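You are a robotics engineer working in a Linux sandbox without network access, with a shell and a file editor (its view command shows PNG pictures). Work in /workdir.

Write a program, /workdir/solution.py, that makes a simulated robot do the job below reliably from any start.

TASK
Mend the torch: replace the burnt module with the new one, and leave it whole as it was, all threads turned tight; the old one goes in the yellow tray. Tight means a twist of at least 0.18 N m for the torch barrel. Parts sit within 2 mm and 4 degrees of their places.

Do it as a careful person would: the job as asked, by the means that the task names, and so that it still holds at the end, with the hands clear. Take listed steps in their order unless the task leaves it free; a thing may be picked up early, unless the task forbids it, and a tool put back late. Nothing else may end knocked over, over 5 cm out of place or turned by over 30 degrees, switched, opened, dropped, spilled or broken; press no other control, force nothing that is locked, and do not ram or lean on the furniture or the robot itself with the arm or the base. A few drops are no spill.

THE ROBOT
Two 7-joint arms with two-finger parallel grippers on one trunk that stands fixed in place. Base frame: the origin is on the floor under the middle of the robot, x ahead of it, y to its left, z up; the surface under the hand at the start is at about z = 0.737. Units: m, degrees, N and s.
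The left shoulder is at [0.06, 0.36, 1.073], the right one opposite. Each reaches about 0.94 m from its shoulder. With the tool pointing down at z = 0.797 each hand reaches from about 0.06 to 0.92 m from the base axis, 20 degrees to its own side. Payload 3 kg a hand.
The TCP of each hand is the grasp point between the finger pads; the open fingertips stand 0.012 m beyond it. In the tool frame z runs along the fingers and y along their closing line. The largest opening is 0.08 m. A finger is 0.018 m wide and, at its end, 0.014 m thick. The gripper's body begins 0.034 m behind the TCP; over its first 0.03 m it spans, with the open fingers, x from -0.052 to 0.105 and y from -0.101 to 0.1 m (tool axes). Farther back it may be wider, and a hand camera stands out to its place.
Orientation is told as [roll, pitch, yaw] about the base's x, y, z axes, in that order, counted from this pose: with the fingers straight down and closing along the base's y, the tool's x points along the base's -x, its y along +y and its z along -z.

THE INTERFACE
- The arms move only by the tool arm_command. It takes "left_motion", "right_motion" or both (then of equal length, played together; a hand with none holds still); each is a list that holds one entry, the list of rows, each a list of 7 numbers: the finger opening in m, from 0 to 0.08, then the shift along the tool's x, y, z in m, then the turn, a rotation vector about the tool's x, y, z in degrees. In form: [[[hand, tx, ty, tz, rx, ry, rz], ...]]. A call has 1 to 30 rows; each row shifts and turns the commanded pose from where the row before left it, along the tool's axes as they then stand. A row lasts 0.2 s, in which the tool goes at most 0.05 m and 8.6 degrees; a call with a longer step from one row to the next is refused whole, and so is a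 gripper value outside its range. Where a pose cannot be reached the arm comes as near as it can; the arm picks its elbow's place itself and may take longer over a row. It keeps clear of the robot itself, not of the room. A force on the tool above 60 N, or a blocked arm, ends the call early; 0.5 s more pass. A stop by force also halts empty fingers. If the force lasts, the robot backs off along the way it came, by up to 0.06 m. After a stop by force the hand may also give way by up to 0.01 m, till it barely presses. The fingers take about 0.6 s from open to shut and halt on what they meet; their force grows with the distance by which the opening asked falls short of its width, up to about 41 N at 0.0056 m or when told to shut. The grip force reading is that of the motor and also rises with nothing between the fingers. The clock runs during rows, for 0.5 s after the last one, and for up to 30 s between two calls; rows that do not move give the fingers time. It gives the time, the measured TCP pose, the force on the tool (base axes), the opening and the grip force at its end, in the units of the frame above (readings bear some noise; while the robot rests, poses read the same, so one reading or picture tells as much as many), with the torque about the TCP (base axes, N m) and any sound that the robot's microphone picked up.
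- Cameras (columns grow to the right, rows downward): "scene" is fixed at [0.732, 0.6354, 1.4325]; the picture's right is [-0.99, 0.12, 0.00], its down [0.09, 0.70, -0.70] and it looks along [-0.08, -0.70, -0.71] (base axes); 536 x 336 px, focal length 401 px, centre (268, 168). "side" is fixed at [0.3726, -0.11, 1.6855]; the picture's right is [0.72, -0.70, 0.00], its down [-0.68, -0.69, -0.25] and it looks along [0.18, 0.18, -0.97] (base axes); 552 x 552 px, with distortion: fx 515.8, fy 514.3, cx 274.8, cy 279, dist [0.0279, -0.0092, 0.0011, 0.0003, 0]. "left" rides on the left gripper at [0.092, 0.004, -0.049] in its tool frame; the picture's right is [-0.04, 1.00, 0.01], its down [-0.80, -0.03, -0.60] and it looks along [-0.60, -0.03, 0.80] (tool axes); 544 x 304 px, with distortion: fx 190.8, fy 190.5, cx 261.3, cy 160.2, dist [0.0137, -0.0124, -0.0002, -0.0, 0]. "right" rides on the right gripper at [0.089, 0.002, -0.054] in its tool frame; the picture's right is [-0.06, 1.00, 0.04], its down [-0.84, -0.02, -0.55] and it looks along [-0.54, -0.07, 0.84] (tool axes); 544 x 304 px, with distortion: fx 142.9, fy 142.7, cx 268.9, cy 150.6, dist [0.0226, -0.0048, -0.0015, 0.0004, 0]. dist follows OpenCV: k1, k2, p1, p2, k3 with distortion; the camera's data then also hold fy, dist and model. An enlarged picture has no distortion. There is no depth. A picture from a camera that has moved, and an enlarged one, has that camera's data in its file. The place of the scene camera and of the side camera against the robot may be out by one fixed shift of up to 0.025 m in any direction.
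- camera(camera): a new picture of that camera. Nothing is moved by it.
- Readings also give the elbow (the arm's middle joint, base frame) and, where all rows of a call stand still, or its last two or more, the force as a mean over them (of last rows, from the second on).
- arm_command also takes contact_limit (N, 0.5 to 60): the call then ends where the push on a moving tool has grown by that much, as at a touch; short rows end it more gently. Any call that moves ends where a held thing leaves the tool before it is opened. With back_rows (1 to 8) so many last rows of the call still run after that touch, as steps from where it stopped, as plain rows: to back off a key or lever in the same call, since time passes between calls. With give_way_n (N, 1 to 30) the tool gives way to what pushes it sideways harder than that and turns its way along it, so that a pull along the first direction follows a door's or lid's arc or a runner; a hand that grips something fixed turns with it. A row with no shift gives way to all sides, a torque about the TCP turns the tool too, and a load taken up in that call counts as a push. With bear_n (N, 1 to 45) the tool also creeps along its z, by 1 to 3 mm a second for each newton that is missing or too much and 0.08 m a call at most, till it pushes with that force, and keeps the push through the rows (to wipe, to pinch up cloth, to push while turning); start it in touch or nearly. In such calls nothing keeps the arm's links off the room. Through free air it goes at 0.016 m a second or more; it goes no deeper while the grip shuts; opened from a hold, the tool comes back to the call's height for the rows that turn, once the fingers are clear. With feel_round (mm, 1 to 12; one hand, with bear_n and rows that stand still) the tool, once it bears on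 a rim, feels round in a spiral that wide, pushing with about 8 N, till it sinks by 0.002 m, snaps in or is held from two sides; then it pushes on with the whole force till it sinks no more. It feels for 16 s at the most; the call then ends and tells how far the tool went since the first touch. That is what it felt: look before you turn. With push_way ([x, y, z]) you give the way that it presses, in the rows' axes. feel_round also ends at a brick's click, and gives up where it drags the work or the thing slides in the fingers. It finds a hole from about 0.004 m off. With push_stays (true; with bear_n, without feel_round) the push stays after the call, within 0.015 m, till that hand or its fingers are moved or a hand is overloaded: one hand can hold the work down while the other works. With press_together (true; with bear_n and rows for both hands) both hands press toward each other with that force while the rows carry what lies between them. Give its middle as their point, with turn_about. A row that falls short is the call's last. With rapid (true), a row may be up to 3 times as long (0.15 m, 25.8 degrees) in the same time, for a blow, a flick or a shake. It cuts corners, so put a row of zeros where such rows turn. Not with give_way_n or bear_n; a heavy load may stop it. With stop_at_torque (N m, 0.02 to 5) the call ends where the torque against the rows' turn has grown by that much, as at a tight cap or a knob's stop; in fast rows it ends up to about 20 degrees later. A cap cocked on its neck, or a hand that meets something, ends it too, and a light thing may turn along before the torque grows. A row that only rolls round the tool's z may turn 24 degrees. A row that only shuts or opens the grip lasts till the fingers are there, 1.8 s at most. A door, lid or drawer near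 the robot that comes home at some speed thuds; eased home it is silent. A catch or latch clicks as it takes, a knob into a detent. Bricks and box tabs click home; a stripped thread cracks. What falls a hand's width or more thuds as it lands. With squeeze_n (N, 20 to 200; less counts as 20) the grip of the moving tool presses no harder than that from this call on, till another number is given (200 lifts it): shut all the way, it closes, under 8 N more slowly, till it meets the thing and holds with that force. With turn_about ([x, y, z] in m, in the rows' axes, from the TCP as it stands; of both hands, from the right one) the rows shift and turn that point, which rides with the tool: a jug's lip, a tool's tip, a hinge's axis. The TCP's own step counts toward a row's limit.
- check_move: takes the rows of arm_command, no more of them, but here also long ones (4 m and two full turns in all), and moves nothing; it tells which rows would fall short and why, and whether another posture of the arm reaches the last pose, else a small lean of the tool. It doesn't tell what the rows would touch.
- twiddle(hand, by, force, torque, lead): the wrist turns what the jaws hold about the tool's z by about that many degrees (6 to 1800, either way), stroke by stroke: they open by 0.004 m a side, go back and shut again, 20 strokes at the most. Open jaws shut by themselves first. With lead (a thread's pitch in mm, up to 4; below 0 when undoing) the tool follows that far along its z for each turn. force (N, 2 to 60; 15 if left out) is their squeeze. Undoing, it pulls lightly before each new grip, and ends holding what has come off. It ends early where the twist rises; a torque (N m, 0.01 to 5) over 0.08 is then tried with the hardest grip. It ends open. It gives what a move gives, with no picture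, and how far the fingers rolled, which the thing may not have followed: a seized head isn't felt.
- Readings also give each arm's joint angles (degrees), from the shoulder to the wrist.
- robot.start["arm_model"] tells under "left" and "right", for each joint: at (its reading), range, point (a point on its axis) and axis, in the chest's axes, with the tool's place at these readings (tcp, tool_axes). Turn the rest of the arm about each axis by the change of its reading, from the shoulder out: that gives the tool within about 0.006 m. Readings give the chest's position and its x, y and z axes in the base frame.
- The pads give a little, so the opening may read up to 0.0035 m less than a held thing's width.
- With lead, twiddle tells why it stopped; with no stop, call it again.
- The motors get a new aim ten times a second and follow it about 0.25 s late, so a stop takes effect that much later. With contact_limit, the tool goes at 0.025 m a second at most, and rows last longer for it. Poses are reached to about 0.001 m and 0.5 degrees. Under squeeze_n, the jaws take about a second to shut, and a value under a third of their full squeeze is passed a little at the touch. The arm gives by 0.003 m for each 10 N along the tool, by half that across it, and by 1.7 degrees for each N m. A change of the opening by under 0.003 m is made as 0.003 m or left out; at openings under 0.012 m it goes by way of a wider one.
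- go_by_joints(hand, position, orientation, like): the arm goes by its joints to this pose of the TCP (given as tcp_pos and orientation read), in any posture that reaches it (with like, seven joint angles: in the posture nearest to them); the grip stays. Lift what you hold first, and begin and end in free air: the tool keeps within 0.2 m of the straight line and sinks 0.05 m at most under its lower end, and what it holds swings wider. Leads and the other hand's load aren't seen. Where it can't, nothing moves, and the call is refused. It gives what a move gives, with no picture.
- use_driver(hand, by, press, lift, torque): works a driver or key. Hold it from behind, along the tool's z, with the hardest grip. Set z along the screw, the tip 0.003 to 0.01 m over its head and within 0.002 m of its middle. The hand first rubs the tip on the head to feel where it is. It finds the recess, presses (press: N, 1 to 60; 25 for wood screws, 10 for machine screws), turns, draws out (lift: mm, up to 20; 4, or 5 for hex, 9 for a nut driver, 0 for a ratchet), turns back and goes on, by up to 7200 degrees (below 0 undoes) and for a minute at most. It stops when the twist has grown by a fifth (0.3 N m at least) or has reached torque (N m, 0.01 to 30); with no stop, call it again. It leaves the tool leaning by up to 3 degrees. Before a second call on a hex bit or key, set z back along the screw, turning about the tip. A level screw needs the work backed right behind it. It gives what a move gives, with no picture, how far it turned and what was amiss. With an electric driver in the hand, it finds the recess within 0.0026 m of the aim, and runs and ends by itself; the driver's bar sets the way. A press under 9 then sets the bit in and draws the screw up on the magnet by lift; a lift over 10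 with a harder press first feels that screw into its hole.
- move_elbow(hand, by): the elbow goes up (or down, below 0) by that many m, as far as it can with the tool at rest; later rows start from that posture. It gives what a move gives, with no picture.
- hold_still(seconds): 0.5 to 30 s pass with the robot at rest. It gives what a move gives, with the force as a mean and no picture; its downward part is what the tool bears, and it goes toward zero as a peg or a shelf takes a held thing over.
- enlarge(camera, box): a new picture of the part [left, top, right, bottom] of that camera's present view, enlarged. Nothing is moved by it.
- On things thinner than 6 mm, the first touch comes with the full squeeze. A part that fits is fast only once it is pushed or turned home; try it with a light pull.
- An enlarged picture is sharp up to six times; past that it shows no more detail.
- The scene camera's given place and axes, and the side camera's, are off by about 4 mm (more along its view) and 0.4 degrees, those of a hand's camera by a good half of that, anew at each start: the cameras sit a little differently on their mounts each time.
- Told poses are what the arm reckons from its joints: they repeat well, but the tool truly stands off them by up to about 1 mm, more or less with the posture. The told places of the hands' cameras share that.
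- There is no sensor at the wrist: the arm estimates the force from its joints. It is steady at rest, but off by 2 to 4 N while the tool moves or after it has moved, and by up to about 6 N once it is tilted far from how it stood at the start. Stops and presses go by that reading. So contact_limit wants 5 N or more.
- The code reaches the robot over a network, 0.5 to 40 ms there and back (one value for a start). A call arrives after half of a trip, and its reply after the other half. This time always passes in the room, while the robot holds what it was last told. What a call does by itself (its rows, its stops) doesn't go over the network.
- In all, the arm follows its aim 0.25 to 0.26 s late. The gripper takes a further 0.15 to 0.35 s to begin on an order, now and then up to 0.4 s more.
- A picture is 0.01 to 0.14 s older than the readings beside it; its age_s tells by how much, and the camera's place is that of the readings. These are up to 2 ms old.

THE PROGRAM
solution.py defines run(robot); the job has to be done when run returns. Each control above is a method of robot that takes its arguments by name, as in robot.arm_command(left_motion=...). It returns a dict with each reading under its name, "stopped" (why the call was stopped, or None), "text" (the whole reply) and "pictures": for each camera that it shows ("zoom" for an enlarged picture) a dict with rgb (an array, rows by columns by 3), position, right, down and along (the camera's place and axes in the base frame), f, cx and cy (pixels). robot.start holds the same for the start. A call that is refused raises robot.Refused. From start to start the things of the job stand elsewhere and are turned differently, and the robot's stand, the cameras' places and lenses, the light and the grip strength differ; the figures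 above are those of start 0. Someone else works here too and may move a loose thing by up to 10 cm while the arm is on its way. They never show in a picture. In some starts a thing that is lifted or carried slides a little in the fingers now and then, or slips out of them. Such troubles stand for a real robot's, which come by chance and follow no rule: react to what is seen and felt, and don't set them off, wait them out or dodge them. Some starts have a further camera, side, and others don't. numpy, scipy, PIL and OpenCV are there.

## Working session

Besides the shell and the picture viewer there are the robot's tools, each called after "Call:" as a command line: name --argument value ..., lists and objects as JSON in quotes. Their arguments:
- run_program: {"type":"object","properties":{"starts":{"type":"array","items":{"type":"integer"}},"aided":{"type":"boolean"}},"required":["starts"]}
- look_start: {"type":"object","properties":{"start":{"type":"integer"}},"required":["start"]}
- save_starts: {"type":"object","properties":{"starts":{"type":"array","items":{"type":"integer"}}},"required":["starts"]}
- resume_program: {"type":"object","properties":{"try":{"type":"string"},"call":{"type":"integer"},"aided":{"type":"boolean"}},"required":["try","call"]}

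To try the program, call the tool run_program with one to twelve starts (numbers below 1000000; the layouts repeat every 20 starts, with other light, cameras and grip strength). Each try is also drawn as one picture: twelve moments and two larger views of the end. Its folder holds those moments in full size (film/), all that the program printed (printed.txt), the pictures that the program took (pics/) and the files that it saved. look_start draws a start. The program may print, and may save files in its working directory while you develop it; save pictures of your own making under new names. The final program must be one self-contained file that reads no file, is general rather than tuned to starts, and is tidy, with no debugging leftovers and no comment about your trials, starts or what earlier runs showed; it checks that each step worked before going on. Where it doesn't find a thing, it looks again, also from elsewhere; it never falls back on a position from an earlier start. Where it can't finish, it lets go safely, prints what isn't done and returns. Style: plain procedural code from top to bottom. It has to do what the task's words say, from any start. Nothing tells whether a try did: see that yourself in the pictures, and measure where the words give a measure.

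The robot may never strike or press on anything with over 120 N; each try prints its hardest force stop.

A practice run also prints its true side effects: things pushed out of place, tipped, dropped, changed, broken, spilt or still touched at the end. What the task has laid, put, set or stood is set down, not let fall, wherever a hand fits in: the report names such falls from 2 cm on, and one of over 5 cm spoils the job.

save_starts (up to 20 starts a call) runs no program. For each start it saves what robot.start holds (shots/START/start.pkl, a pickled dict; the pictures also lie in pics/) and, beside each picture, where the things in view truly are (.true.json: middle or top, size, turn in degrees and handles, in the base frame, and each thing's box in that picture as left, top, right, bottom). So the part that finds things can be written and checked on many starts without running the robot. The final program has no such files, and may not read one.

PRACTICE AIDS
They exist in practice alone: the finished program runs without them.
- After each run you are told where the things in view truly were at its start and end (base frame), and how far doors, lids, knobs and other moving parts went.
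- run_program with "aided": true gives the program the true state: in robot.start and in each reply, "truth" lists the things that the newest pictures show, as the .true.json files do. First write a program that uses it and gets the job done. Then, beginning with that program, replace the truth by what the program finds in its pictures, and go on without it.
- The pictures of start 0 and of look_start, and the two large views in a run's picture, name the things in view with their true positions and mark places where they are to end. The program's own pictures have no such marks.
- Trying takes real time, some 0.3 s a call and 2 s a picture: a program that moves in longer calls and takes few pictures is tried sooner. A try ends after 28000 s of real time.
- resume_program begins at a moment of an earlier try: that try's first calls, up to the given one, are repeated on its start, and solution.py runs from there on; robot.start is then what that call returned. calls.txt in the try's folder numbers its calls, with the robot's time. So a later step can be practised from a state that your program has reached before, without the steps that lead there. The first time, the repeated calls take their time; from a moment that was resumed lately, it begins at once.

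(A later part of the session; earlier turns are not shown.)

```bash
cd /workdir && wc -l dev/final.py && cat dev/build.sh && sed -n 1,420p dev/final.py
```

```text
1086 dev/final.py
#!/bin/bash
# build.sh [extra python appended]   -> development build with logging;   build.sh clean -> the deliverable
cd /workdir
if [ "$1" = clean ]; then cp dev/final.py solution.py; else cat dev/final.py dev/harness.py > solution.py; echo "$1" >> solution.py; fi
python3 -c "import ast;ast.parse(open('solution.py').read())" && wc -l dev/final.py
"""Mends the torch with the left arm, guided by the camera on that hand.

Lengths are in m and angles in degrees unless stated. A pose is [x, y, z, roll, pitch, yaw].
A step that goes wrong raises RuntimeError; run() then looks round and goes on from what it finds.
"""
import cv2
import numpy as np
from scipy import ndimage
from scipy.optimize import least_squares
from scipy.spatial.transform import Rotation

UP = np.array([0.0, 0.0, 1.0])
RISE = np.array([0.0, 0.0, 1.0, 0.0, 0.0, 0.0])
ROUGH_TABLE = 0.737
WORK_YAW = -20
YAWS = np.arange(-160, 21, 20)
PITCH_RANGE = (-20, 50)
TWIST = 0.35
SURE = 0.5

CELL = 0.005
CORNER = np.array([0.1, -0.5])
GRID = CORNER + CELL * np.stack(np.meshgrid(np.arange(170), np.arange(220), indexing="ij"), -1)
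LEVELS = CELL * np.arange(56)

# The parts are solids of revolution, given in mm from their middles, before scaling.
# "home" is the middle's height over the seat's floor, "hold" that of the TCP over the middle.
# A ring is (radius, height, where it shows, what it shows): it shows on the side "s", from
# the top "t" or from the foot "f", as an edge or as a colour.
# A wall is (radius, lower height, upper height), a dome (radius, height).
SHAPES = {
    "barrel": dict(radius=28.0, foot=-30.7, top=30.7, home=28.6, hold=15, walls=[(28.0, -29, 29)], rings=[
        (28.0, -30.7, "sf", "edge"), (24.0, -30.7, "f", "edge"), (28.0, 21.3, "s", "edge"),
        (28.0, 29.65, "s", "edge"), (27.0, 30.7, "st", "edge"), (17.95, 30.7, "t", "edge"),
        (28.0, -20, "s", "dark"), (28.0, 5, "s", "dark"), (26.0, -30.7, "f", "dark"),
        (28.0, 25, "s", "copper"), (22.5, 30.7, "t", "copper")]),
    "lens": dict(radius=21.0, foot=-9.3, top=9.0, home=51.0, hold=8, walls=[(21.1, -2, 2)], rings=[
        (21.0, -3.8, "sf", "edge"), (21.1, 3.8, "st", "edge"), (17.5, -3.8, "tf", "edge"),
        (17.5, -8.6, "tf", "edge"), (21.0, 0, "s", "green")]),
    "optics": dict(radius=21.0, foot=-14.2, top=26.0, home=33.0, hold=2, walls=[(21.1, -13, 20)], rings=[
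        (21.0, -14.2, "sf", "edge"), (21.0, 14.2, "s", "edge"), (21.1, 21.8, "st", "edge"),
        (21.0, -7, "s", "grey"), (21.0, 7, "s", "grey"), (21.0, 18, "s", "green")]),
    "reflector": dict(radius=21.0, foot=-14.2, top=14.2, home=33.0, hold=5, walls=[(21.1, -13, 13)], rings=[
        (21.0, -14.2, "sf", "edge"), (21.0, 14.2, "st", "edge"), (18.0, 14.2, "t", "edge"),
        (16.0, -14.2, "f", "edge"), (21.0, -7, "s", "grey"), (21.0, 7, "s", "grey")]),
    "new module": dict(radius=14.5, foot=-14.1, top=14.0, home=14.1, hold=9, walls=[(14.6, -12, 8)], rings=[
        (14.5, -13.2, "sf", "edge"), (14.55, 8.8, "s", "edge"), (13.5, 9.85, "st", "edge"),
        (11.55, 10.0, "t", "edge"), (8.0, 10.0, "t", "plain"), (1.2, 12.0, "t", "yellow"),
        (14.5, 4.7, "s", "edge"), (2.0, -14.1, "f", "pale")], dome=(4.1, 9.7)),
    "burnt module": dict(radius=14.5, foot=-14.1, top=14.0, home=14.1, hold=9, walls=[(14.6, -12, 8)], rings=[
        (14.5, -13.2, "sf", "edge"), (14.5, 4.7, "s", "edge"), (14.55, 8.8, "st", "edge"),
        (14.5, -8, "s", "dark"), (14.5, 3, "s", "dark"), (9.0, 9.9, "t", "dark"), (9.0, -14.1, "f", "dark")]),
    "seat": dict(radius=23.0, foot=0.0, top=7.6, home=0.0, walls=[], rings=[
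        (3.0, 0.15, "t", "edge"), (15.25, 6.15, "t", "edge"), (22.3, 7.6, "t", "edge"),
        (1.0, 0.15, "t", "yellow"), (19.0, 7.6, "t", "dark")]),
}
COLOURS = ["dark", "copper", "green", "grey", "pale", "plain", "yellow"]

# What is known of the robot and the room, and the last seen pose of each part that is not held.
# "optics" stands for the reflector with the lens sitting on it.
W = {}
PARTS = {}


# ---------------------------------------------------------------- fitting parts to pictures

def unit(v):
    return v / (np.linalg.norm(v, axis=-1, keepdims=True) + 1e-12)


def turn(vector):
    return cv2.Rodrigues(np.asarray(vector, float))[0]


def frame(view, error=None):
    """The camera's place and its axes as rows, with the mount's error taken out."""
    error = W["mount_error"] if error is None else error
    axes = np.array([view["right"], view["down"], view["along"]])
    return view["position"] + error[:3] @ axes, turn(error[3:]) @ axes


def project(view, points, error=None):
    eye, axes = frame(view, error)
    d = (points - eye) @ axes.T
    return d[..., :2] / np.maximum(d[..., 2:], 0.01) * view["f"] + [view["cx"], view["cy"]]


def outline(kind, axis, sight, scale, gap):
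    """Points of a part that show from the end of `sight`, about `gap` mm apart.

    Gives their offsets from the part's middle, the edge's way at each, and what each shows."""
    shape = SHAPES[kind]
    sight = sight * 1000 / scale
    height = sight @ axis
    e1 = unit(sight - height * axis + 1e-6)
    e2 = np.cross(axis, e1)
    out, far = sight @ e1, np.linalg.norm(sight)
    points, ways, shows = [], [], []
    for r, h, where, what in shape["rings"]:
        a = np.linspace(0, 2 * np.pi, max(6, int(6.3 * r / gap / (1 if what == "edge" else 2))), endpoint=False)
        end = ("t" in where and height - h > 0.15 * far) or ("f" in where and h - height > 0.15 * far)
        a = a[end | (("s" in where) & (out * np.cos(a) - r > 0.12 * far))][:, None]
        points.append(r * (np.cos(a) * e1 + np.sin(a) * e2) + h * axis)
        ways.append(np.cos(a) * e2 - np.sin(a) * e1)
        shows += [what] * len(a)
    for r, low, high in shape["walls"]:
        if out > 1.3 * r:
            h = np.linspace(low, high, 1 + int((high - low) * out / far / gap))[:, None]
            for sign in (-1, 1):
                points.append(r * (r / out * e1 + sign * np.sqrt(1 - (r / out) ** 2) * e2) + h * axis)
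                ways.append(np.tile(axis, (len(h), 1)))
                shows += ["edge"] * len(h)
    if "dome" in shape and height > shape["top"]:
        r, h = shape["dome"]
        e3 = np.cross(unit(sight - h * axis), e2)
        a = np.linspace(0.15, np.pi - 0.15, 7)[:, None]
        points.append(r * (np.cos(a) * e2 + np.sin(a) * e3) + h * axis)
        ways.append(np.cos(a) * e3 - np.sin(a) * e2)
        shows += ["edge"] * len(a)
    return np.vstack(points) * scale / 1000, np.vstack(ways), np.array(shows)


def nearest_edges(view, uv, along, reach):
    """For each point, the offset in pixels across its edge to the best edge in the picture, and its strength."""
    if "smooth" not in view:
        view["smooth"] = cv2.GaussianBlur(np.sqrt(view["rgb"].astype(np.float32) + 20) * 24, (0, 0), 0.8)
    across = along[:, ::-1] * [1, -1]
    steps = np.arange(-np.ceil(reach) - 2, np.ceil(reach) + 2.1, 0.5)
    grid = (uv[:, None] + steps[:, None] * across[:, None]).astype(np.float32)
    line = sum(cv2.remap(view["smooth"], grid + np.float32(k * along[:, None]), None, cv2.INTER_LINEAR,
                         borderMode=cv2.BORDER_REPLICATE) for k in (-3, -1.5, 0, 1.5, 3)) / 5
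    slope = np.linalg.norm(line[:, 2:] - line[:, :-2], axis=2)
    before, here, after = slope[:, :-2], slope[:, 1:-1], slope[:, 2:]
    steps = steps[2:-2]
    merit = here / (here + 20) * np.exp(-0.5 * (steps / reach) ** 2) * ((here >= before) & (here > after))
    at = (np.arange(len(uv)), merit.argmax(1))
    shift = 0.25 * (after[at] - before[at]) / np.maximum(2 * here[at] - before[at] - after[at], 1e-6)
    inside = np.all((uv > 3) & (uv < np.array(view["rgb"].shape[1::-1]) - 4), axis=1)
    return across, steps[at[1]] + np.clip(shift, -0.25, 0.25), here[at] * (merit[at] > 0), inside


def refine(kind, views, centre, axis, loose):
    """Fits a part's edges to the pictures. `loose` tells how far its x, y, z (m) and lean (rad) may be off.

    The unknowns are its shift, its two leans, and how far the camera aims to a side."""
    sigma = np.array([*loose, loose[3], 0.001])
    e1 = unit(np.cross(axis, [0.36, 0.48, 0.8]))
    leans = np.array([e1, np.cross(axis, e1)])
    x = np.zeros(6)
    for reach in (1.5, 1.5, 1.0, 1.0, 0.7, 0.5, 0.4):
        middle, up = centre + x[:3], turn(x[3:5] @ leans) @ axis
        found = []
        for view in views:
            sight = frame(view)[0] - middle
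            px = view["f"] / np.linalg.norm(sight) / 1000
            offsets, ways, shows = outline(kind, up, sight, W["scale"], 1.5)
            offsets, ways = offsets[shows == "edge"], ways[shows == "edge"]
            uv = project(view, middle + offsets)
            moves = [(project(view, middle + offsets + 1e-5 * way) - uv) / 1e-5
                     for way in (ways, *np.eye(3), *np.cross(leans[:, None], offsets))]
            moves.append(np.full(uv.shape, [view["f"], 0]))
            uv += x[5] * moves[-1]
            across, shift, strength, inside = nearest_edges(view, uv, unit(moves[0]), max(1.0, reach * px))
            slopes = np.sum(moves[1:] * across, axis=2).T / px * sigma
            found.append((slopes, -shift / px, inside * strength ** 2 / (strength ** 2 + 9), inside))
        slopes, miss, trust, inside = map(np.concatenate, zip(*found))
        step = np.zeros(6)
        for _ in range(4):
            weight = 4 * trust / (1 + ((miss + slopes @ step) / (0.6 * reach)) ** 2) ** 2
            step = -np.linalg.solve(slopes.T * weight @ slopes + np.eye(6), slopes.T * weight @ miss + x / sigma)
        x += step * sigma
    agree = np.exp(-0.5 * ((miss + slopes @ step) / (0.7 * reach)) ** 2)
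    middle, up = centre + x[:3], turn(x[3:5] @ leans) @ axis
    colours = np.mean([likeness(kind, view, middle[None], up, 0.001)[1] for view in views])
    return dict(kind=kind, centre=middle, axis=up, support=colours * np.mean(trust * agree) / max(inside.mean(), 0.5))


def ramp(value, low, high):
    return np.clip((value - low) / (high - low), 0, 1)


def colour_maps(rgb):
    r, g, b = np.moveaxis(rgb.astype(np.float32) + 1, -1, 0)
    bright = np.maximum(np.maximum(r, g), b)
    rich = 1 - np.minimum(np.minimum(r, g), b) / bright
    return dict(dark=ramp(bright, 150, 95),
                copper=np.maximum(ramp(b / r, 0.8, 0.62) * ramp(g / r, 1.1, 0.98), ramp(r, 225, 245)),
                green=ramp(r / g, 0.8, 0.6) * ramp(b / g, 0.98, 0.85),
                grey=ramp(rich, 0.35, 0.2) * ramp(bright, 45, 70),
                pale=ramp(rich, 0.4, 0.25) * ramp(bright, 55, 85),
                plain=ramp(rich, 0.6, 0.45),
                yellow=ramp(b / g, 0.7, 0.45) * ramp(g / r, 0.55, 0.68) * ramp(g / r, 1.2, 1.08) * ramp(g - b, 20, 40))


def evidence(view, shrink):
    """Maps of the shrunk picture: eight of its edges, by their direction, then those of COLOURS."""
    if shrink not in view:
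        rgb = cv2.resize(view["rgb"], None, fx=1 / shrink, fy=1 / shrink, interpolation=cv2.INTER_AREA)
        tone = cv2.GaussianBlur(np.sqrt(rgb.astype(np.float32) + 20) * 24, (0, 0), 0.6)
        du, dv = cv2.Scharr(tone, -1, 1, 0) / 32, cv2.Scharr(tone, -1, 0, 1) / 32
        total = np.sum(du ** 2 + dv ** 2, axis=2)
        maps = []
        for a in np.arange(8) * np.pi / 8:
            along = np.sum((du * float(np.cos(a)) + dv * float(np.sin(a))) ** 2, axis=2)
            edge = np.maximum(total - 6 * along, 0)
            edge = edge / (edge + 25)
            maps.append(0.7 * cv2.dilate(edge, None) + 0.3 * edge)
        colours = colour_maps(rgb)
        view[shrink] = np.pad(np.array(maps + [colours[name] for name in COLOURS]), ((0, 0), (1, 1), (1, 1)))
    return view[shrink]


def likeness(kind, view, centres, axis, step):
    """How well the picture's edges and its colours agree with the part at these nearby centres, from 0 to 1."""
    eye, axes = frame(view)
    middle = centres.mean(0)
    px = view["f"] / np.linalg.norm(eye - middle)
    shrink = max(1, round(px * step * 0.8) / 2)
    maps = evidence(view, shrink)
    offsets, ways, shows = outline(kind, axis, eye - middle, W["scale"], SHAPES[kind]["radius"] / 5)
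    along = project(view, middle + offsets + 1e-4 * ways) - project(view, middle + offsets)
    layer = np.rint(np.arctan2(along[:, 1], along[:, 0]) * 8 / np.pi).astype(int) % 8
    for k, name in enumerate(COLOURS):
        layer[shows == name] = 8 + k
    x, y, z = np.float32(axes @ (centres - eye).T)[:, :, None] + np.float32(axes @ offsets.T)[:, None]
    zoom = view["f"] / shrink / np.maximum(z, 0.01)
    u = np.clip(x * zoom + (view["cx"] + 0.5) / shrink + 1, 0, maps.shape[2] - 1).astype(int)
    v = np.clip(y * zoom + (view["cy"] + 0.5) / shrink + 1, 0, maps.shape[1] - 1).astype(int)
    value, inside = maps[layer, v, u], (u % (maps.shape[2] - 1) > 0) & (v % (maps.shape[1] - 1) > 0)
    colours = np.ones(len(centres))
    for k in np.unique(layer[layer >= 8]):
        colours *= 0.3 + 0.7 * ramp(np.where(inside, value, 0.6)[:, layer == k].mean(1), 0, 0.6)
    return value[:, layer < 8].mean(1) / np.maximum(inside[:, layer < 8].mean(1), 0.5), colours


def sweep(kind, views, centres, axes, step, count):
    """The `count` most likely, well parted poses among all pairs of these centres and axes."""
    tiles = np.unique(np.floor((centres - centres.min(0)) / 0.05), axis=0, return_inverse=True)[1].ravel()
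    scores = np.zeros((len(views), len(centres), len(axes)), np.float32)
    for tile in range(tiles.max() + 1):
        members = np.flatnonzero(tiles == tile)
        for k, view in enumerate(views):
            uv = project(view, centres[members])
            if np.any(np.all((uv > 0) & (uv < view["rgb"].shape[1::-1]), axis=1)):
                for j, axis in enumerate(axes):
                    scores[k, members, j] = np.multiply(*likeness(kind, view, centres[members], axis, step))
    score = np.sort(scores, axis=0)[-3:].mean(0)
    poses = []
    while len(poses) < count and score.max() > 0:
        i, j = np.unravel_index(score.argmax(), score.shape)
        poses.append((centres[i], axes[j], score[i, j]))
        near = np.linalg.norm(centres - centres[i], axis=1) < 2.5 * step
        score[np.ix_(near, np.array(axes) @ axes[j] > 0.95)] = 0
    return poses


def lattice(centre, spans, step):
    steps = [np.arange(-int(span / step), int(span / step) + 1) * step for span in spans]
    return centre + np.stack(np.meshgrid(*steps, indexing="ij"), -1).reshape(-1, 3)


def measure(kind, views, centres, axes, loose, step=0.0015):
    """The part's best fitting pose in close pictures, with its support from 0 to 1."""
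    fits = [dict(kind=kind, centre=centres.mean(0), axis=axes[0], support=0.0)]
    for centre, axis, _ in sweep(kind, views, centres, axes, step, 5 + len(axes) // 10):
        fits.append(refine(kind, views, centre, axis, loose))
    return max(fits, key=lambda fit: fit["support"])


def better(fit, rival, margin):
    return rival if rival["support"] > fit["support"] + margin else fit


def calibrate(sightings):
    """Finds the parts' scale and the error of the camera's mount from looks at the standing barrel.

    A sighting is a view with the barrel's unscaled place and its axis in the camera's axes."""
    def misses(x):
        rows = [x[4:7] / 0.0025, x[7:] / 0.003, [(x[3] - 1) / 0.06]]
        for view, place, axis in sightings:
            eye, axes = frame(view, x[4:])
            far = np.linalg.norm(place)
            miss = axes @ (x[:3] - eye) - x[3] * place
            depth = miss @ place / far
            rows += [(miss - depth * place / far) / 0.0004, [depth / (0.0004 + 0.01 * far ** 2)],
                     (axis @ axes)[:2] / (0.04 * far)]
        return np.concatenate(rows)

    view, place, _ = sightings[0]
    eye, axes = frame(view)
    x = least_squares(misses, [*(eye + place @ axes), 1, *np.zeros(6)], loss="soft_l1", x_scale=0.01).x
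    W.update(scale=x[3], mount_error=x[4:])
    return x[:3]


def sighting(view, fit):
    eye, axes = frame(view)
    return view, axes @ (fit["centre"] - eye) / W["scale"], axes @ fit["axis"]


def size(kind, what):
    return SHAPES[kind][what] * W["scale"] / 1000


def extent(part, way):
    """How far the part reaches from its middle along this way."""
    kind, along = part["kind"], np.clip(part["axis"] @ way, -1, 1)
    return size(kind, "radius") * np.sqrt(1 - along ** 2) + max(size(kind, "top") * along, size(kind, "foot") * along)


def at_home(kind):
    return dict(kind=kind, centre=W["seat"] + size(kind, "home") * UP, axis=UP)


# ---------------------------------------------------------------- mapping the table

def apart(points, place):
    """The level distance between points and a place."""
    return np.linalg.norm(points[..., :2] - place[:2], axis=-1)


def sample(view, image, height):
    """The image's values over the grid, on a level plane this high above the table."""
    points = np.dstack([GRID, np.full(GRID.shape[:2], W["table"] + height)])
    return cv2.remap(np.float32(image), np.float32(project(view, points)), None, cv2.INTER_NEAREST, borderValue=np.nan)


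def bare_table(view):
    """The pixels that are smooth and of the table's colour."""
    tone = np.log(cv2.GaussianBlur(np.float32(view["rgb"]), (0, 0), 0.8) + 10)
    light = tone.mean(2)
    detail = np.abs(light - cv2.GaussianBlur(light, (0, 0), 2.0))
    traits = [light, tone[..., 0] - tone[..., 1], tone[..., 2] - tone[..., 1], detail]
    around = np.all(np.abs(GRID - W["seat"][:2] + [0.05, 0]) < [0.1, 0.25], axis=2)
    usual = [np.nanmedian(sample(view, trait, 0)[around]) for trait in traits]
    bare = ((np.abs(traits[0] - usual[0] + 0.15) < 0.45) & (np.abs(traits[1] - usual[1]) < 0.1)
            & (np.abs(traits[2] - usual[2] + 0.03) < 0.15) & (detail < 0.008 + 3.5 * usual[3]))
    labels, _ = ndimage.label(~bare, np.ones((3, 3)))
    return cv2.erode(np.uint8(bare | (np.bincount(labels.ravel())[labels] < 8)), np.ones((5, 5), np.uint8))


def carve(views):
    """How high things may stand on each cell: space is free where a view sees bare table through it."""
    masks = [bare_table(view) for view in views]
    seen = np.array([sample(view, mask, 0) for view, mask in zip(views, masks)])
    labels, _ = ndimage.label(np.sum(seen == 1, axis=0) > 0.5 * np.sum(seen == 0, axis=0))
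    W["bare"] = labels == 1 + np.bincount(labels.ravel(), minlength=2)[1:].argmax()
    for view, mask in zip(views, masks):
        corners = np.float32([[0, 0], [0, 1], [1, 0], [1, 1]]) * 0.05 + W["seat"][:2]
        uv = project(view, np.c_[corners, np.full(4, W["table"])])
        warp = cv2.getPerspectiveTransform(np.float32((corners - CORNER)[:, ::-1] / CELL), np.float32(uv))
        mask &= cv2.warpPerspective(cv2.dilate(np.uint8(W["bare"]), None), warp, mask.shape[::-1])
    taken = ~W["bare"]
    overhang = ndimage.maximum_filter(taken, 7)
    heights = np.zeros(GRID.shape[:2])
    for level in LEVELS:
        seen = np.array([sample(view, mask, level) for view, mask in zip(views, masks)])
        taken = ~np.any(seen == 1, axis=0) & (taken | (overhang & (np.sum(seen == 0, axis=0) >= 4)))
        heights[taken] = level + CELL
    top = cv2.fillConvexPoly(np.zeros(heights.shape), cv2.convexHull(cv2.findNonZero(np.uint8(W["bare"]))), 1)
    heights[(top.cumsum(0) == 0) & top.any(0)] = 0
    return heights


def beyond_rim(offsets, yaw):
    """How far points at these offsets from the tray's middle lie outside its rim."""
    turned = offsets @ turn(np.radians(yaw) * UP)[:2, :2]
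    return np.max(np.abs(turned) - [0.04, 0.055], axis=-1)


def find_tray(views):
    """The middle and the yaw of the best yellow oblong, or None. The torch's block may be yellow too."""
    seen = np.array([sample(view, 2 * colour_maps(view["rgb"])["yellow"] - 1, 0.012) for view in views])
    yellow = np.nansum(seen, axis=0) / np.maximum(np.isfinite(seen).sum(0), 1) * (apart(GRID, W["seat"]) > 0.072)
    fits = []
    for yaw in range(-120, 60, 6):
        beyond = beyond_rim(GRID[:41, :41] - GRID[20, 20], yaw)
        inside, outside = ramp(beyond, 0, -0.008), ramp(beyond, 0, 0.008) * (beyond < 0.02)
        score = cv2.filter2D(yellow, -1, (inside / inside.sum() - outside / outside.sum()) / 2)
        fits.append((score.max(), yaw, score.argmax()))
    score, yaw, cell = max(fits)
    return dict(centre=GRID.reshape(-1, 2)[cell], yaw=yaw, support=score) if score > 0.45 else None


def ground(skip=None):
    """The heights over the table of all that stands on it."""
    beyond = beyond_rim(GRID - W["tray"]["centre"], W["tray"]["yaw"])
    layers = [W["heights"], 0.055 * (apart(GRID, W["seat"]) < 0.04), 0.024 * (np.abs(beyond) < 0.004)]
    for kind, part in PARTS.items():
        if kind != skip:
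            radius = max(size(kind, "radius"), extent(part, unit(part["axis"] * [1, 1, 0])))
            layers.append((part["centre"][2] + extent(part, UP) - W["table"]) * (apart(GRID, part["centre"]) < radius))
    return np.max(layers, axis=0)


def look_up(table, points):
    """The values of a map, of the grid or of the space above it, at these points."""
    cells = (points - [*CORNER, W["table"]])[..., :table.ndim] / CELL
    return ndimage.map_coordinates(table, np.moveaxis(cells, -1, 0), order=1, mode="nearest")


# ---------------------------------------------------------------- moving

def tool_axes(poses):
    return Rotation.from_euler("xyz", poses[..., 3:], degrees=True).as_matrix() * [-1, 1, -1]


def pose(hand="left"):
    """The hand's pose, its yaw counted on as the wrist has turned."""
    roll, pitch, yaw = W["reading"][hand + "_orientation"]
    least = W["reading"][hand + "_joint angles"][-1] - 225
    return np.array([*W["reading"][hand + "_tcp_pos"], roll, pitch, least + (yaw - least) % 360])


def rows_through(goals, step, swing=8, hand="left"):
    rows, here = [], pose(hand)
    for goal in goals:
        count = 1 + int(max(np.linalg.norm((goal - here)[:3]) / step, np.linalg.norm((goal - here)[3:]) / swing))
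        axes = tool_axes(np.linspace(here, goal, count + 1))
        for before, after in zip(axes, axes[1:]):
```

```bash
cd /workdir && sed -n 420,800p dev/final.py
```

```text
        for before, after in zip(axes, axes[1:]):
            turning = np.degrees(Rotation.from_matrix(before.T @ after).as_rotvec())
            rows.append([W["opening"], *((goal - here)[:3] @ before / count), *turning])
        here = np.array(goal)
    return np.array(rows).tolist()


def command(rows, hand="left", **options):
    """Runs rows, and tells whether they ended at a touch that was asked for."""
    W["reading"] = W["robot"].arm_command(**{hand + "_motion": [rows]}, **options)
    stop = W["reading"]["stopped"]
    if stop and "asked" not in stop and "it sank" not in stop:
        raise RuntimeError(stop)
    return bool(stop)


def move(goals, step=0.03, hand="left", **options):
    """Goes straight from pose to pose, and tells whether a touch ended that."""
    rows = rows_through(goals, step, hand=hand)
    if any(command(rows[k:k + 30], hand, **options) for k in range(0, len(rows), 30)):
        return True
    if np.linalg.norm((pose(hand) - goals[-1])[:3]) > 0.01:
        raise RuntimeError("the arm fell short of its goal")
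    return False


def settle(goal):
    for _ in range(3):
        if np.linalg.norm((pose() - goal) / [0.0004, 0.0004, 0.001, 1, 1, 3]) > 1:
            move([goal], 0.003)


def grip(opening, **options):
    W["opening"] = float(min(opening, 0.08))
    command([[W["opening"], 0, 0, 0, 0, 0, 0]], **options)


def rise(height, hand="left"):
    """Takes the hand straight up to this height over the table, if it is lower."""
    move([pose(hand) + max(0, W["table"] + height - pose(hand)[2]) * RISE], hand=hand)


def lift_elbow():
    """Brings the elbow back up if it has swung out to a side."""
    aside = unit(np.cross(pose()[:3] - W["shoulder"], UP))
    if abs((W["reading"]["left_elbow"] - W["shoulder"]) @ aside) > 0.12:
        W["reading"] = W["robot"].move_elbow(hand="left", by=0.3)


def reachable(goal):
    return "every row is in reach" in W["robot"].check_move(left_motion=[rows_through([goal], 0.2, 60)])["text"]


def hand_points(poses, opening):
    """Points under the pieces of the hand, as poses by pieces by points.

    The first two pieces are the camera's line of sight, then come fingers, body, camera and what is held."""
    pieces = [(0.05, 0.065, 0, 0.008, -0.02), (0.03, 0.045, 0, 0.012, -0.003),
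              (-0.009, 0.009, opening / 2, opening / 2 + 0.014, 0.012),
              (-0.01, 0.01, opening / 2, opening / 2 + 0.027, -0.015),
              (-0.025, 0.025, 0, 0.103, -0.034), (-0.056, -0.028, 0, 0.03, -0.044), (0.07, 0.115, 0, 0.02, -0.04)]
    points = [[(x, side * y, z) for x in np.linspace(x0, x1, 3) for y in np.linspace(y0, y1, 6) for side in (-1, 1)]
              for x0, x1, y0, y1, z in pieces]
    if W["held"]:
        depth = W["held"]["centre"][2] + extent(W["held"], UP)
        radius = size(W["held"]["kind"], "radius")
        points.append([(radius * np.cos(a), radius * np.sin(a), depth) for a in np.radians(range(0, 360, 10))])
    return poses[:, None, None, :3] + np.einsum("nij,gpj->ngpi", tool_axes(poses), points)


def best_pose(poses, merits, kind):
    """The pose in reach that best joins its merit with room for the hand, opened for this part."""
    taken = LEVELS + CELL / 2 < ground(kind)[..., None]
    room = CELL * (ndimage.distance_transform_edt(~taken) - ndimage.distance_transform_edt(taken))
    gaps = look_up(room, hand_points(poses, 2 * size(kind, "radius") + 0.02)).min(2)
    crowding = np.logaddexp(0, (0.005 - gaps) / 0.007)
    for k in np.argsort(0.3 * np.minimum(crowding[:, :2], 1).sum(1) + 2 * crowding[:, 2:].sum(1) - merits)[:60]:
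        if reachable(poses[k]) and reachable(poses[k] + 0.1 * RISE):
            return poses[k]
    raise RuntimeError(f"no pose for the {kind} is in reach")


def travel(goal):
    """Goes over all that stands in the way, and ends as low over the goal as is clear."""
    here = pose()
    path = np.linspace(here, goal, 2 + int(max(apart(here, goal) / 0.02, np.abs(goal - here)[3:].max() / 7)))
    tops = W["table"] + np.maximum(ndimage.maximum_filter(ground(), 5), 0.01 if W["held"] else 0.07)
    points = hand_points(path, max(W["opening"], W["reading"]["left_grip_width"]))
    least = path[:, 2] + np.max(look_up(tops, points) + 0.015 - points[..., 2], axis=(1, 2))
    least[[0, -1]] = np.maximum(least, path[:, 2])[[0, -1]]
    arch = np.minimum(np.maximum.accumulate(least), np.maximum.accumulate(least[::-1])[::-1])
    path[:, 2] = ndimage.maximum_filter1d(arch, 3) if W["held"] else arch.max()
    if path[0, 2] > here[2] + 0.002:
        move(path[:1], 0.008 if W["held"] else 0.03)
    move([*path[1:], path[-1] + (least[-1] - path[-1, 2]) * RISE])
    lift_elbow()


# ---------------------------------------------------------------- looking

def picture(target=None, radius=0.05):
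    """An undistorted picture of the space round a target or, with none, of all ahead of the fingers."""
    camera, here = W["camera"], pose()
    if target is None:
        middle, half = [camera["cx"], camera["cy"] - 0.2 * camera["f"]], 0.5 * camera["f"]
    else:
        local = (target - here[:3]) @ tool_axes(here)
        middle, half = project(camera, local), radius * camera["f"] / np.linalg.norm(local - camera["position"])
    whole = np.array(camera["rgb"].shape[1::-1])
    half = whole * np.clip(half / whole[1], 1 / 12, 1 / 2)
    middle = np.clip(middle, half, whole - half)
    box = [int(round(edge)) for edge in (*(middle - half), *(middle + half))]
    return dict(W["robot"].enlarge(camera="left", box=box)["pictures"]["zoom"])


def overlook(x, y, height, pitch, yaw):
    """Takes the hand high over this place, or as near to it as the arm goes."""
    goal = np.array([x, y, W["table"] + height, 0, pitch, yaw])
    for _ in range(12):
        if reachable(goal):
            move([goal], 0.045)
            return lift_elbow()
        goal[:2] += 0.03 * unit(np.array([0.45, 0.25]) - goal[:2])


def glance(part):
    """Finds a part's place near the given one from where the hand is."""
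    view = picture(part["centre"], size(part["kind"], "radius") + 0.03)
    centres = lattice(part["centre"], [0.012, 0.012, 0.002], 0.0015)
    return measure(part["kind"], [view], centres, [part["axis"]], [0.01, 0.01, 0.001, 0.02])


def examine(part):
    """Finds a part's pose near the given one from three sides."""
    kind, views = part["kind"], []
    for yaw in (-145, -60, 25)[::1 if pose()[5] < -60 else -1]:
        overhead = np.array([*part["centre"], 0, 0, yaw]) + 0.07 * RISE
        while apart(overhead, W["shoulder"]) > 0.75:
            overhead[:2] += 0.01 * unit(W["shoulder"][:2] - overhead[:2])
        travel(overhead)
        views.append(picture(part["centre"], size(kind, "radius") + 0.03))
    loose = [0.01, 0.01, 0.01, 0.002 if kind == "seat" else 0.2]
    fit = measure(kind, views, lattice(part["centre"], [0.016, 0.016, 0.01], 0.002), [part["axis"]], loose, 0.002)
    if kind == "seat":
        return fit
    if fit["support"] < 1.2 * SURE:
        heights, step = np.linspace(1, -1, 300), size(kind, "radius") / 7
        around = np.sqrt(1 - heights ** 2) * np.exp(2.4j * np.arange(300))
        centres = lattice(part["centre"], [0.018, 0.018, 0.016], step)
        fit = better(fit, measure(kind, views, centres, np.c_[around.real, around.imag, heights], loose, step), 0.03)
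    flipped = measure(kind, views, lattice(fit["centre"], [0.006] * 3, 0.0015), [-fit["axis"]], loose)
    return better(fit, flipped, 0.03 * fit["axis"][2])


def find_torch():
    """Searches the table for the standing barrel, and gives its middle and a sighting of it."""
    rise(0.34)
    views = []
    for stands in ([(0.66, 0.24), (0.5, 0.12), (0.5, -0.1), (0.62, 0.0)], [(0.4, -0.25), (0.35, 0.05), (0.45, 0.4)]):
        for x, y in stands:
            overlook(x, y, 0.34, 20, -5)
            views.append(picture())
        centres = lattice(np.array([0.55, 0.05, W["table"] + 0.075]), [0.3, 0.45, 0.022], 0.005)
        for centre, _, _ in sweep("barrel", views, centres, [UP], 0.005, 3):
            overlook(centre[0] - 0.06, centre[1], 0.3, 0, 0)
            view = picture(centre, 0.06)
            fit = measure("barrel", [view], lattice(centre, [0.016] * 3, 0.002), [UP], [0.03, 0.03, 0.03, 0.02], 0.002)
            if fit["support"] > SURE:
                return centre, sighting(view, fit)
    raise RuntimeError("the torch was not found")


def gauge_torch():
    """Looks at the barrel from far and near, which gives the scale, the camera's error and the heights."""
    centre, first = find_torch()
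    sightings = [first]
    for dx, dy, dz, pitch, yaw in ((-0.06, -0.1, 0.22, 0, 45), (0, 0.12, 0.22, 0, -80), (0, 0, 0.1, 25, -20),
                                   (0, 0, 0.07, 0, 35), (0, 0, 0.07, 0, -45), (0, 0, 0.07, 0, -125)):
        overlook(centre[0] + dx, centre[1] + dy, centre[2] + dz - W["table"], pitch, yaw)
        view = picture(centre + 0.005 * UP, 0.052)
        fit = measure("barrel", [view], lattice(centre, [0.012] * 3, 0.002), [UP], [0.03, 0.03, 0.03, 0.02], 0.002)
        if fit["support"] > SURE:
            sightings.append(sighting(view, fit))
            centre = calibrate(sightings)
    if len(sightings) < 5:
        raise RuntimeError("the torch could not be measured")
    W["seat"] = centre - size("barrel", "home") * UP
    W["table"] = W["seat"][2] - 0.0065 - 0.039 * W["scale"]
    PARTS.update({kind: at_home(kind) for kind in ("barrel", "optics", "burnt module")})


def buried(centres):
    """Whether a part with its middle here would be inside the case or its block."""
    return (apart(centres, W["seat"]) < 0.03) & (centres[..., 2] < W["seat"][2] + 0.008)


def likely_poses(kind, views):
    """Yields poses that the views suggest for a part: standing ones first, then fallen, then perched."""
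    step = 0.004 if kind == "barrel" else 0.0025
    places = lattice(np.array([*W["seat"][:2], W["table"]]) - [0.05, 0.07, 0], [0.22, 0.42, 0], step)
    places = places[look_up(np.float32(W["bare"]), places) < 0.5]
    for other in PARTS.values():
        places = places[apart(places, other["centre"]) > size(other["kind"], "radius")]
    on_axis = lattice(at_home(kind)["centre"] + 0.015 * UP, [0.005, 0.005, 0.02], step)
    lying = [turn(a * UP)[0] for a in np.radians(range(0, 360, 24))]
    perched = lattice(W["seat"] + 0.02 * UP, [0.065, 0.075, 0.045], 0.004)
    for centres, axes in ((np.vstack([places - size(kind, "foot") * UP, on_axis]), [UP]),
                          (places + size(kind, "radius") * UP, [*lying, -UP]), (perched, [UP, *lying, -UP])):
        for centre, axis, score in sweep(kind, views, centres[~buried(centres)], axes, step, 4):
            if score > 0.3:
                yield dict(kind=kind, centre=centre, axis=axis)


def locate(kind, guesses):
    """Examines poses that a part may have till it is found, and tells whether it was."""
    tried = []
    for guess in guesses:
        if all(np.linalg.norm(guess["centre"] - centre) > 0.015 for centre in tried):
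            tried.append(guess["centre"])
            fit = examine(guess)
            if fit["support"] > SURE and not buried(fit["centre"]):
                PARTS[kind] = fit
                return True
    return False


def on_axis(part):
    return apart(part["centre"], W["seat"]) < 0.008 and part["axis"][2] > 0.98


def survey():
    """Maps the table and finds the tray. Gives the views that were taken for it."""
    rise(0.31)
    views = []
    for dx, dy, pitch, yaw in ((0.03, 0.02, 5, -130), (0.03, 0.24, 5, -115), (-0.14, 0.26, 10, -70),
                               (-0.16, 0.08, 15, -5), (-0.12, -0.06, 5, -90), (-0.16, -0.2, 15, -10),
                               (-0.1, -0.32, 10, 40), (0.04, -0.16, 20, 50), (0.04, 0.04, 15, 55)):
        overlook(W["seat"][0] + dx, W["seat"][1] + dy, 0.31, pitch, yaw)
        views.append(picture())
    W["tray"] = find_tray(views)
    if not W["tray"]:
        raise RuntimeError("the tray was not found")
    heights, from_torch = carve(views), apart(GRID, W["seat"])
    heights[beyond_rim(GRID - W["tray"]["centre"], W["tray"]["yaw"]) < 0.02] = 0
    W["heights"] = np.where(from_torch < 0.14, np.minimum(heights, 0.12), heights)
    return views


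def look_round():
    """Finds every part that is not covered by another: first those that are still where they were."""
    views, before = survey(), dict(PARTS)
    PARTS.clear()
    for kind, part in before.items():
        if not on_axis(part):
            locate(kind, [part])
    for kind in ("barrel", "optics", "lens", "reflector", "new module", "burnt module"):
        rivals = {"optics": {"lens", "reflector"}, "lens": {"optics"}, "reflector": {"optics"}}.get(kind, set())
        if PARTS.keys() & {kind, *rivals}:
            continue
        if kind in before and on_axis(before[kind]) and any(on_axis(part) for part in PARTS.values()):
            PARTS[kind] = before[kind]
        elif not locate(kind, likely_poses(kind, views)) and kind != "optics":
            PARTS.update({name: part for name, part in before.items() if name not in PARTS and on_axis(part)})
            raise RuntimeError(f"the {kind} was not found")
    from_torch = apart(GRID, W["seat"])
    W["heights"] = np.minimum(W["heights"], np.where(from_torch < 0.14, np.maximum(0.022, 1.5 * from_torch - 0.1), 1))
    for kind, part in PARTS.items():
        W["heights"][(apart(GRID, part["centre"]) < size(kind, "radius") + 0.025) & (from_torch > 0.075)] = 0


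# ---------------------------------------------------------------- handling parts

def lean(axis):
    """The pitch at which the hand holds upright a part that has this axis in the tool's axes."""
    return np.degrees(np.arctan2(axis[..., 0], -axis[..., 2]))


def grip_pose(part):
    """The pose in which to take a part: across its axis, and so that it can be set down as upright as may be."""
    kind, axis = part["kind"], part["axis"]
    if abs(axis[2]) > 0.985:
        yaws = np.arange(-195, 36, 5)
    else:
        yaws = np.degrees(np.arctan2(axis[1], axis[0])) % 180 + np.array([-360, -180, 0])
    poses = np.array([[*part["centre"], 0, pitch, yaw] for yaw in yaws[(yaws > -215) & (yaws < 70)]
                      for pitch in ([0] if axis[2] > 0.985 else [-20, 0, 25, 50])])
    axes = tool_axes(poses)
    hold = np.minimum(SHAPES[kind]["hold"] / 1000, 0.004 + 0.012 * (axes[:, :, 2] @ axis) ** 8)
    poses[:, :3] -= hold[:, None] * axes[:, :, 2]
    poses[:, 2] = np.maximum(poses[:, 2], W["table"] + 0.0155)
    leans = lean(axis @ axes)
    merits = -np.abs(leans - np.clip(leans, *PITCH_RANGE)) / 40 - np.abs(poses[:, 4]) / 100
    for failed in W["failed_grips"]:
        merits -= np.exp(-np.sum(((poses - failed) / [0.02, 0.02, 0.02, 40, 40, 40]) ** 2, axis=1))
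    return best_pose(poses, merits - np.abs(poses[:, 5] - WORK_YAW) / 1000, kind)


def reach_for(kind, goal):
    """Brings the open fingers round a part, checking from above that it is still there.

    A last look from close by corrects the pose, unless something hides the part."""
    W["opening"] = min(0.08, 2 * size(kind, "radius") + 0.022)
    offset = goal - [*PARTS[kind]["centre"], 0, 0, 0]
    travel(goal)
    fit = glance(PARTS[kind])
    if fit["support"] < 0.6 * SURE:
        raise RuntimeError(f"the {kind} is not where it was")
    goal = offset + [*fit["centre"], 0, 0, 0]
    move([goal + (pose()[2] - goal[2]) * RISE, goal], 0.005, contact_limit=8)
    if np.linalg.norm((pose() - goal)[:3]) > 0.004:
        raise RuntimeError(f"the fingers did not get round the {kind}")
    close = glance(fit)
    PARTS[kind] = close if close["support"] > 0.7 * fit["support"] else fit
    goal = offset + [*PARTS[kind]["centre"], 0, 0, 0]
    settle(goal)
    return goal


def in_tool(part):
    here = pose()
    return dict(part, centre=(part["centre"] - here[:3]) @ tool_axes(here), axis=part["axis"] @ tool_axes(here))


def carried(where):
    """The held part's pose with the hand at this pose."""
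    axes, held = tool_axes(where), W["held"]
    return dict(held, centre=where[:3] + axes @ held["centre"], axis=axes @ held["axis"])


def shut_on(kind):
    grip(0, squeeze_n=200 if kind == "barrel" else 25)
    if abs(W["reading"]["left_grip_width"] + 0.001 - 2 * size(kind, "radius")) > 0.003:
        raise RuntimeError(f"the fingers did not shut on the {kind}")


def check_hold():
    """Measures how the held part sits in the fingers, since it may have slid."""
    part, axes = carried(pose()), tool_axes(pose())
    kind = part["kind"]
    centres = part["centre"] + lattice(np.zeros(3), [0.01, 0, 0.012], 0.0015) @ axes.T
    leans = [turn(a * axes[:, 1]) @ part["axis"] for a in np.radians(range(-24, 25, 8))]
    view = picture(part["centre"], size(kind, "radius") + 0.025)
    fit = refine(kind, [view], part["centre"], part["axis"], [0.002, 0.002, 0.002, 0.03])
    fit = better(fit, measure(kind, [view], centres, [part["axis"]], [0.005, 0.005, 0.005, 0.03]), 0.06)
    fit = better(fit, measure(kind, [view], centres, leans, [0.005, 0.005, 0.005, 0.1]), 0.15)
    if fit["support"] < 0.6 * SURE or W["reading"]["left_grip_width"] < 2 * size(kind, "radius") - 0.004:
        raise RuntimeError(f"the {kind} has slipped")
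    W["held"] = in_tool(fit)


def pick(kind):
    """Takes a part and lifts it a little. The grip counts as failed until the part is seen in the fingers."""
    W["failed_grips"].append(grip_pose(PARTS[kind]))
    reach_for(kind, W["failed_grips"][-1])
    shut_on(kind)
    W["held"] = in_tool(PARTS.pop(kind))
    move([pose() + 0.03 * RISE], 0.004)
    check_hold()
    W["failed_grips"].pop()


def holding_pose(place, yaw, pitches=PITCH_RANGE):
    """The hand's pose at which the held part rests on this place, as upright as may be."""
    goal = np.array([0, 0, 0, 0, np.clip(lean(W["held"]["axis"]), *pitches), yaw])
    part = carried(goal)
    goal[:3] = place + extent(part, -UP) * UP - part["centre"]
    return goal


def lower(place, yaw, pitches=PITCH_RANGE):
    """Carries the held part over a place and lowers it till it bears. Gives by how much it stands too high."""
    travel(holding_pose(place, yaw, pitches))
    check_hold()
    goal = holding_pose(place, yaw, pitches)
    settle(goal + (pose()[2] - goal[2]) * RISE)
    if not move([pose() - (pose()[2] - goal[2] + 0.008) * RISE], 0.002, contact_limit=6):
        raise RuntimeError(f"the {W['held']['kind']} met nothing to stand on")
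    return pose()[2] - goal[2]


def release():
```

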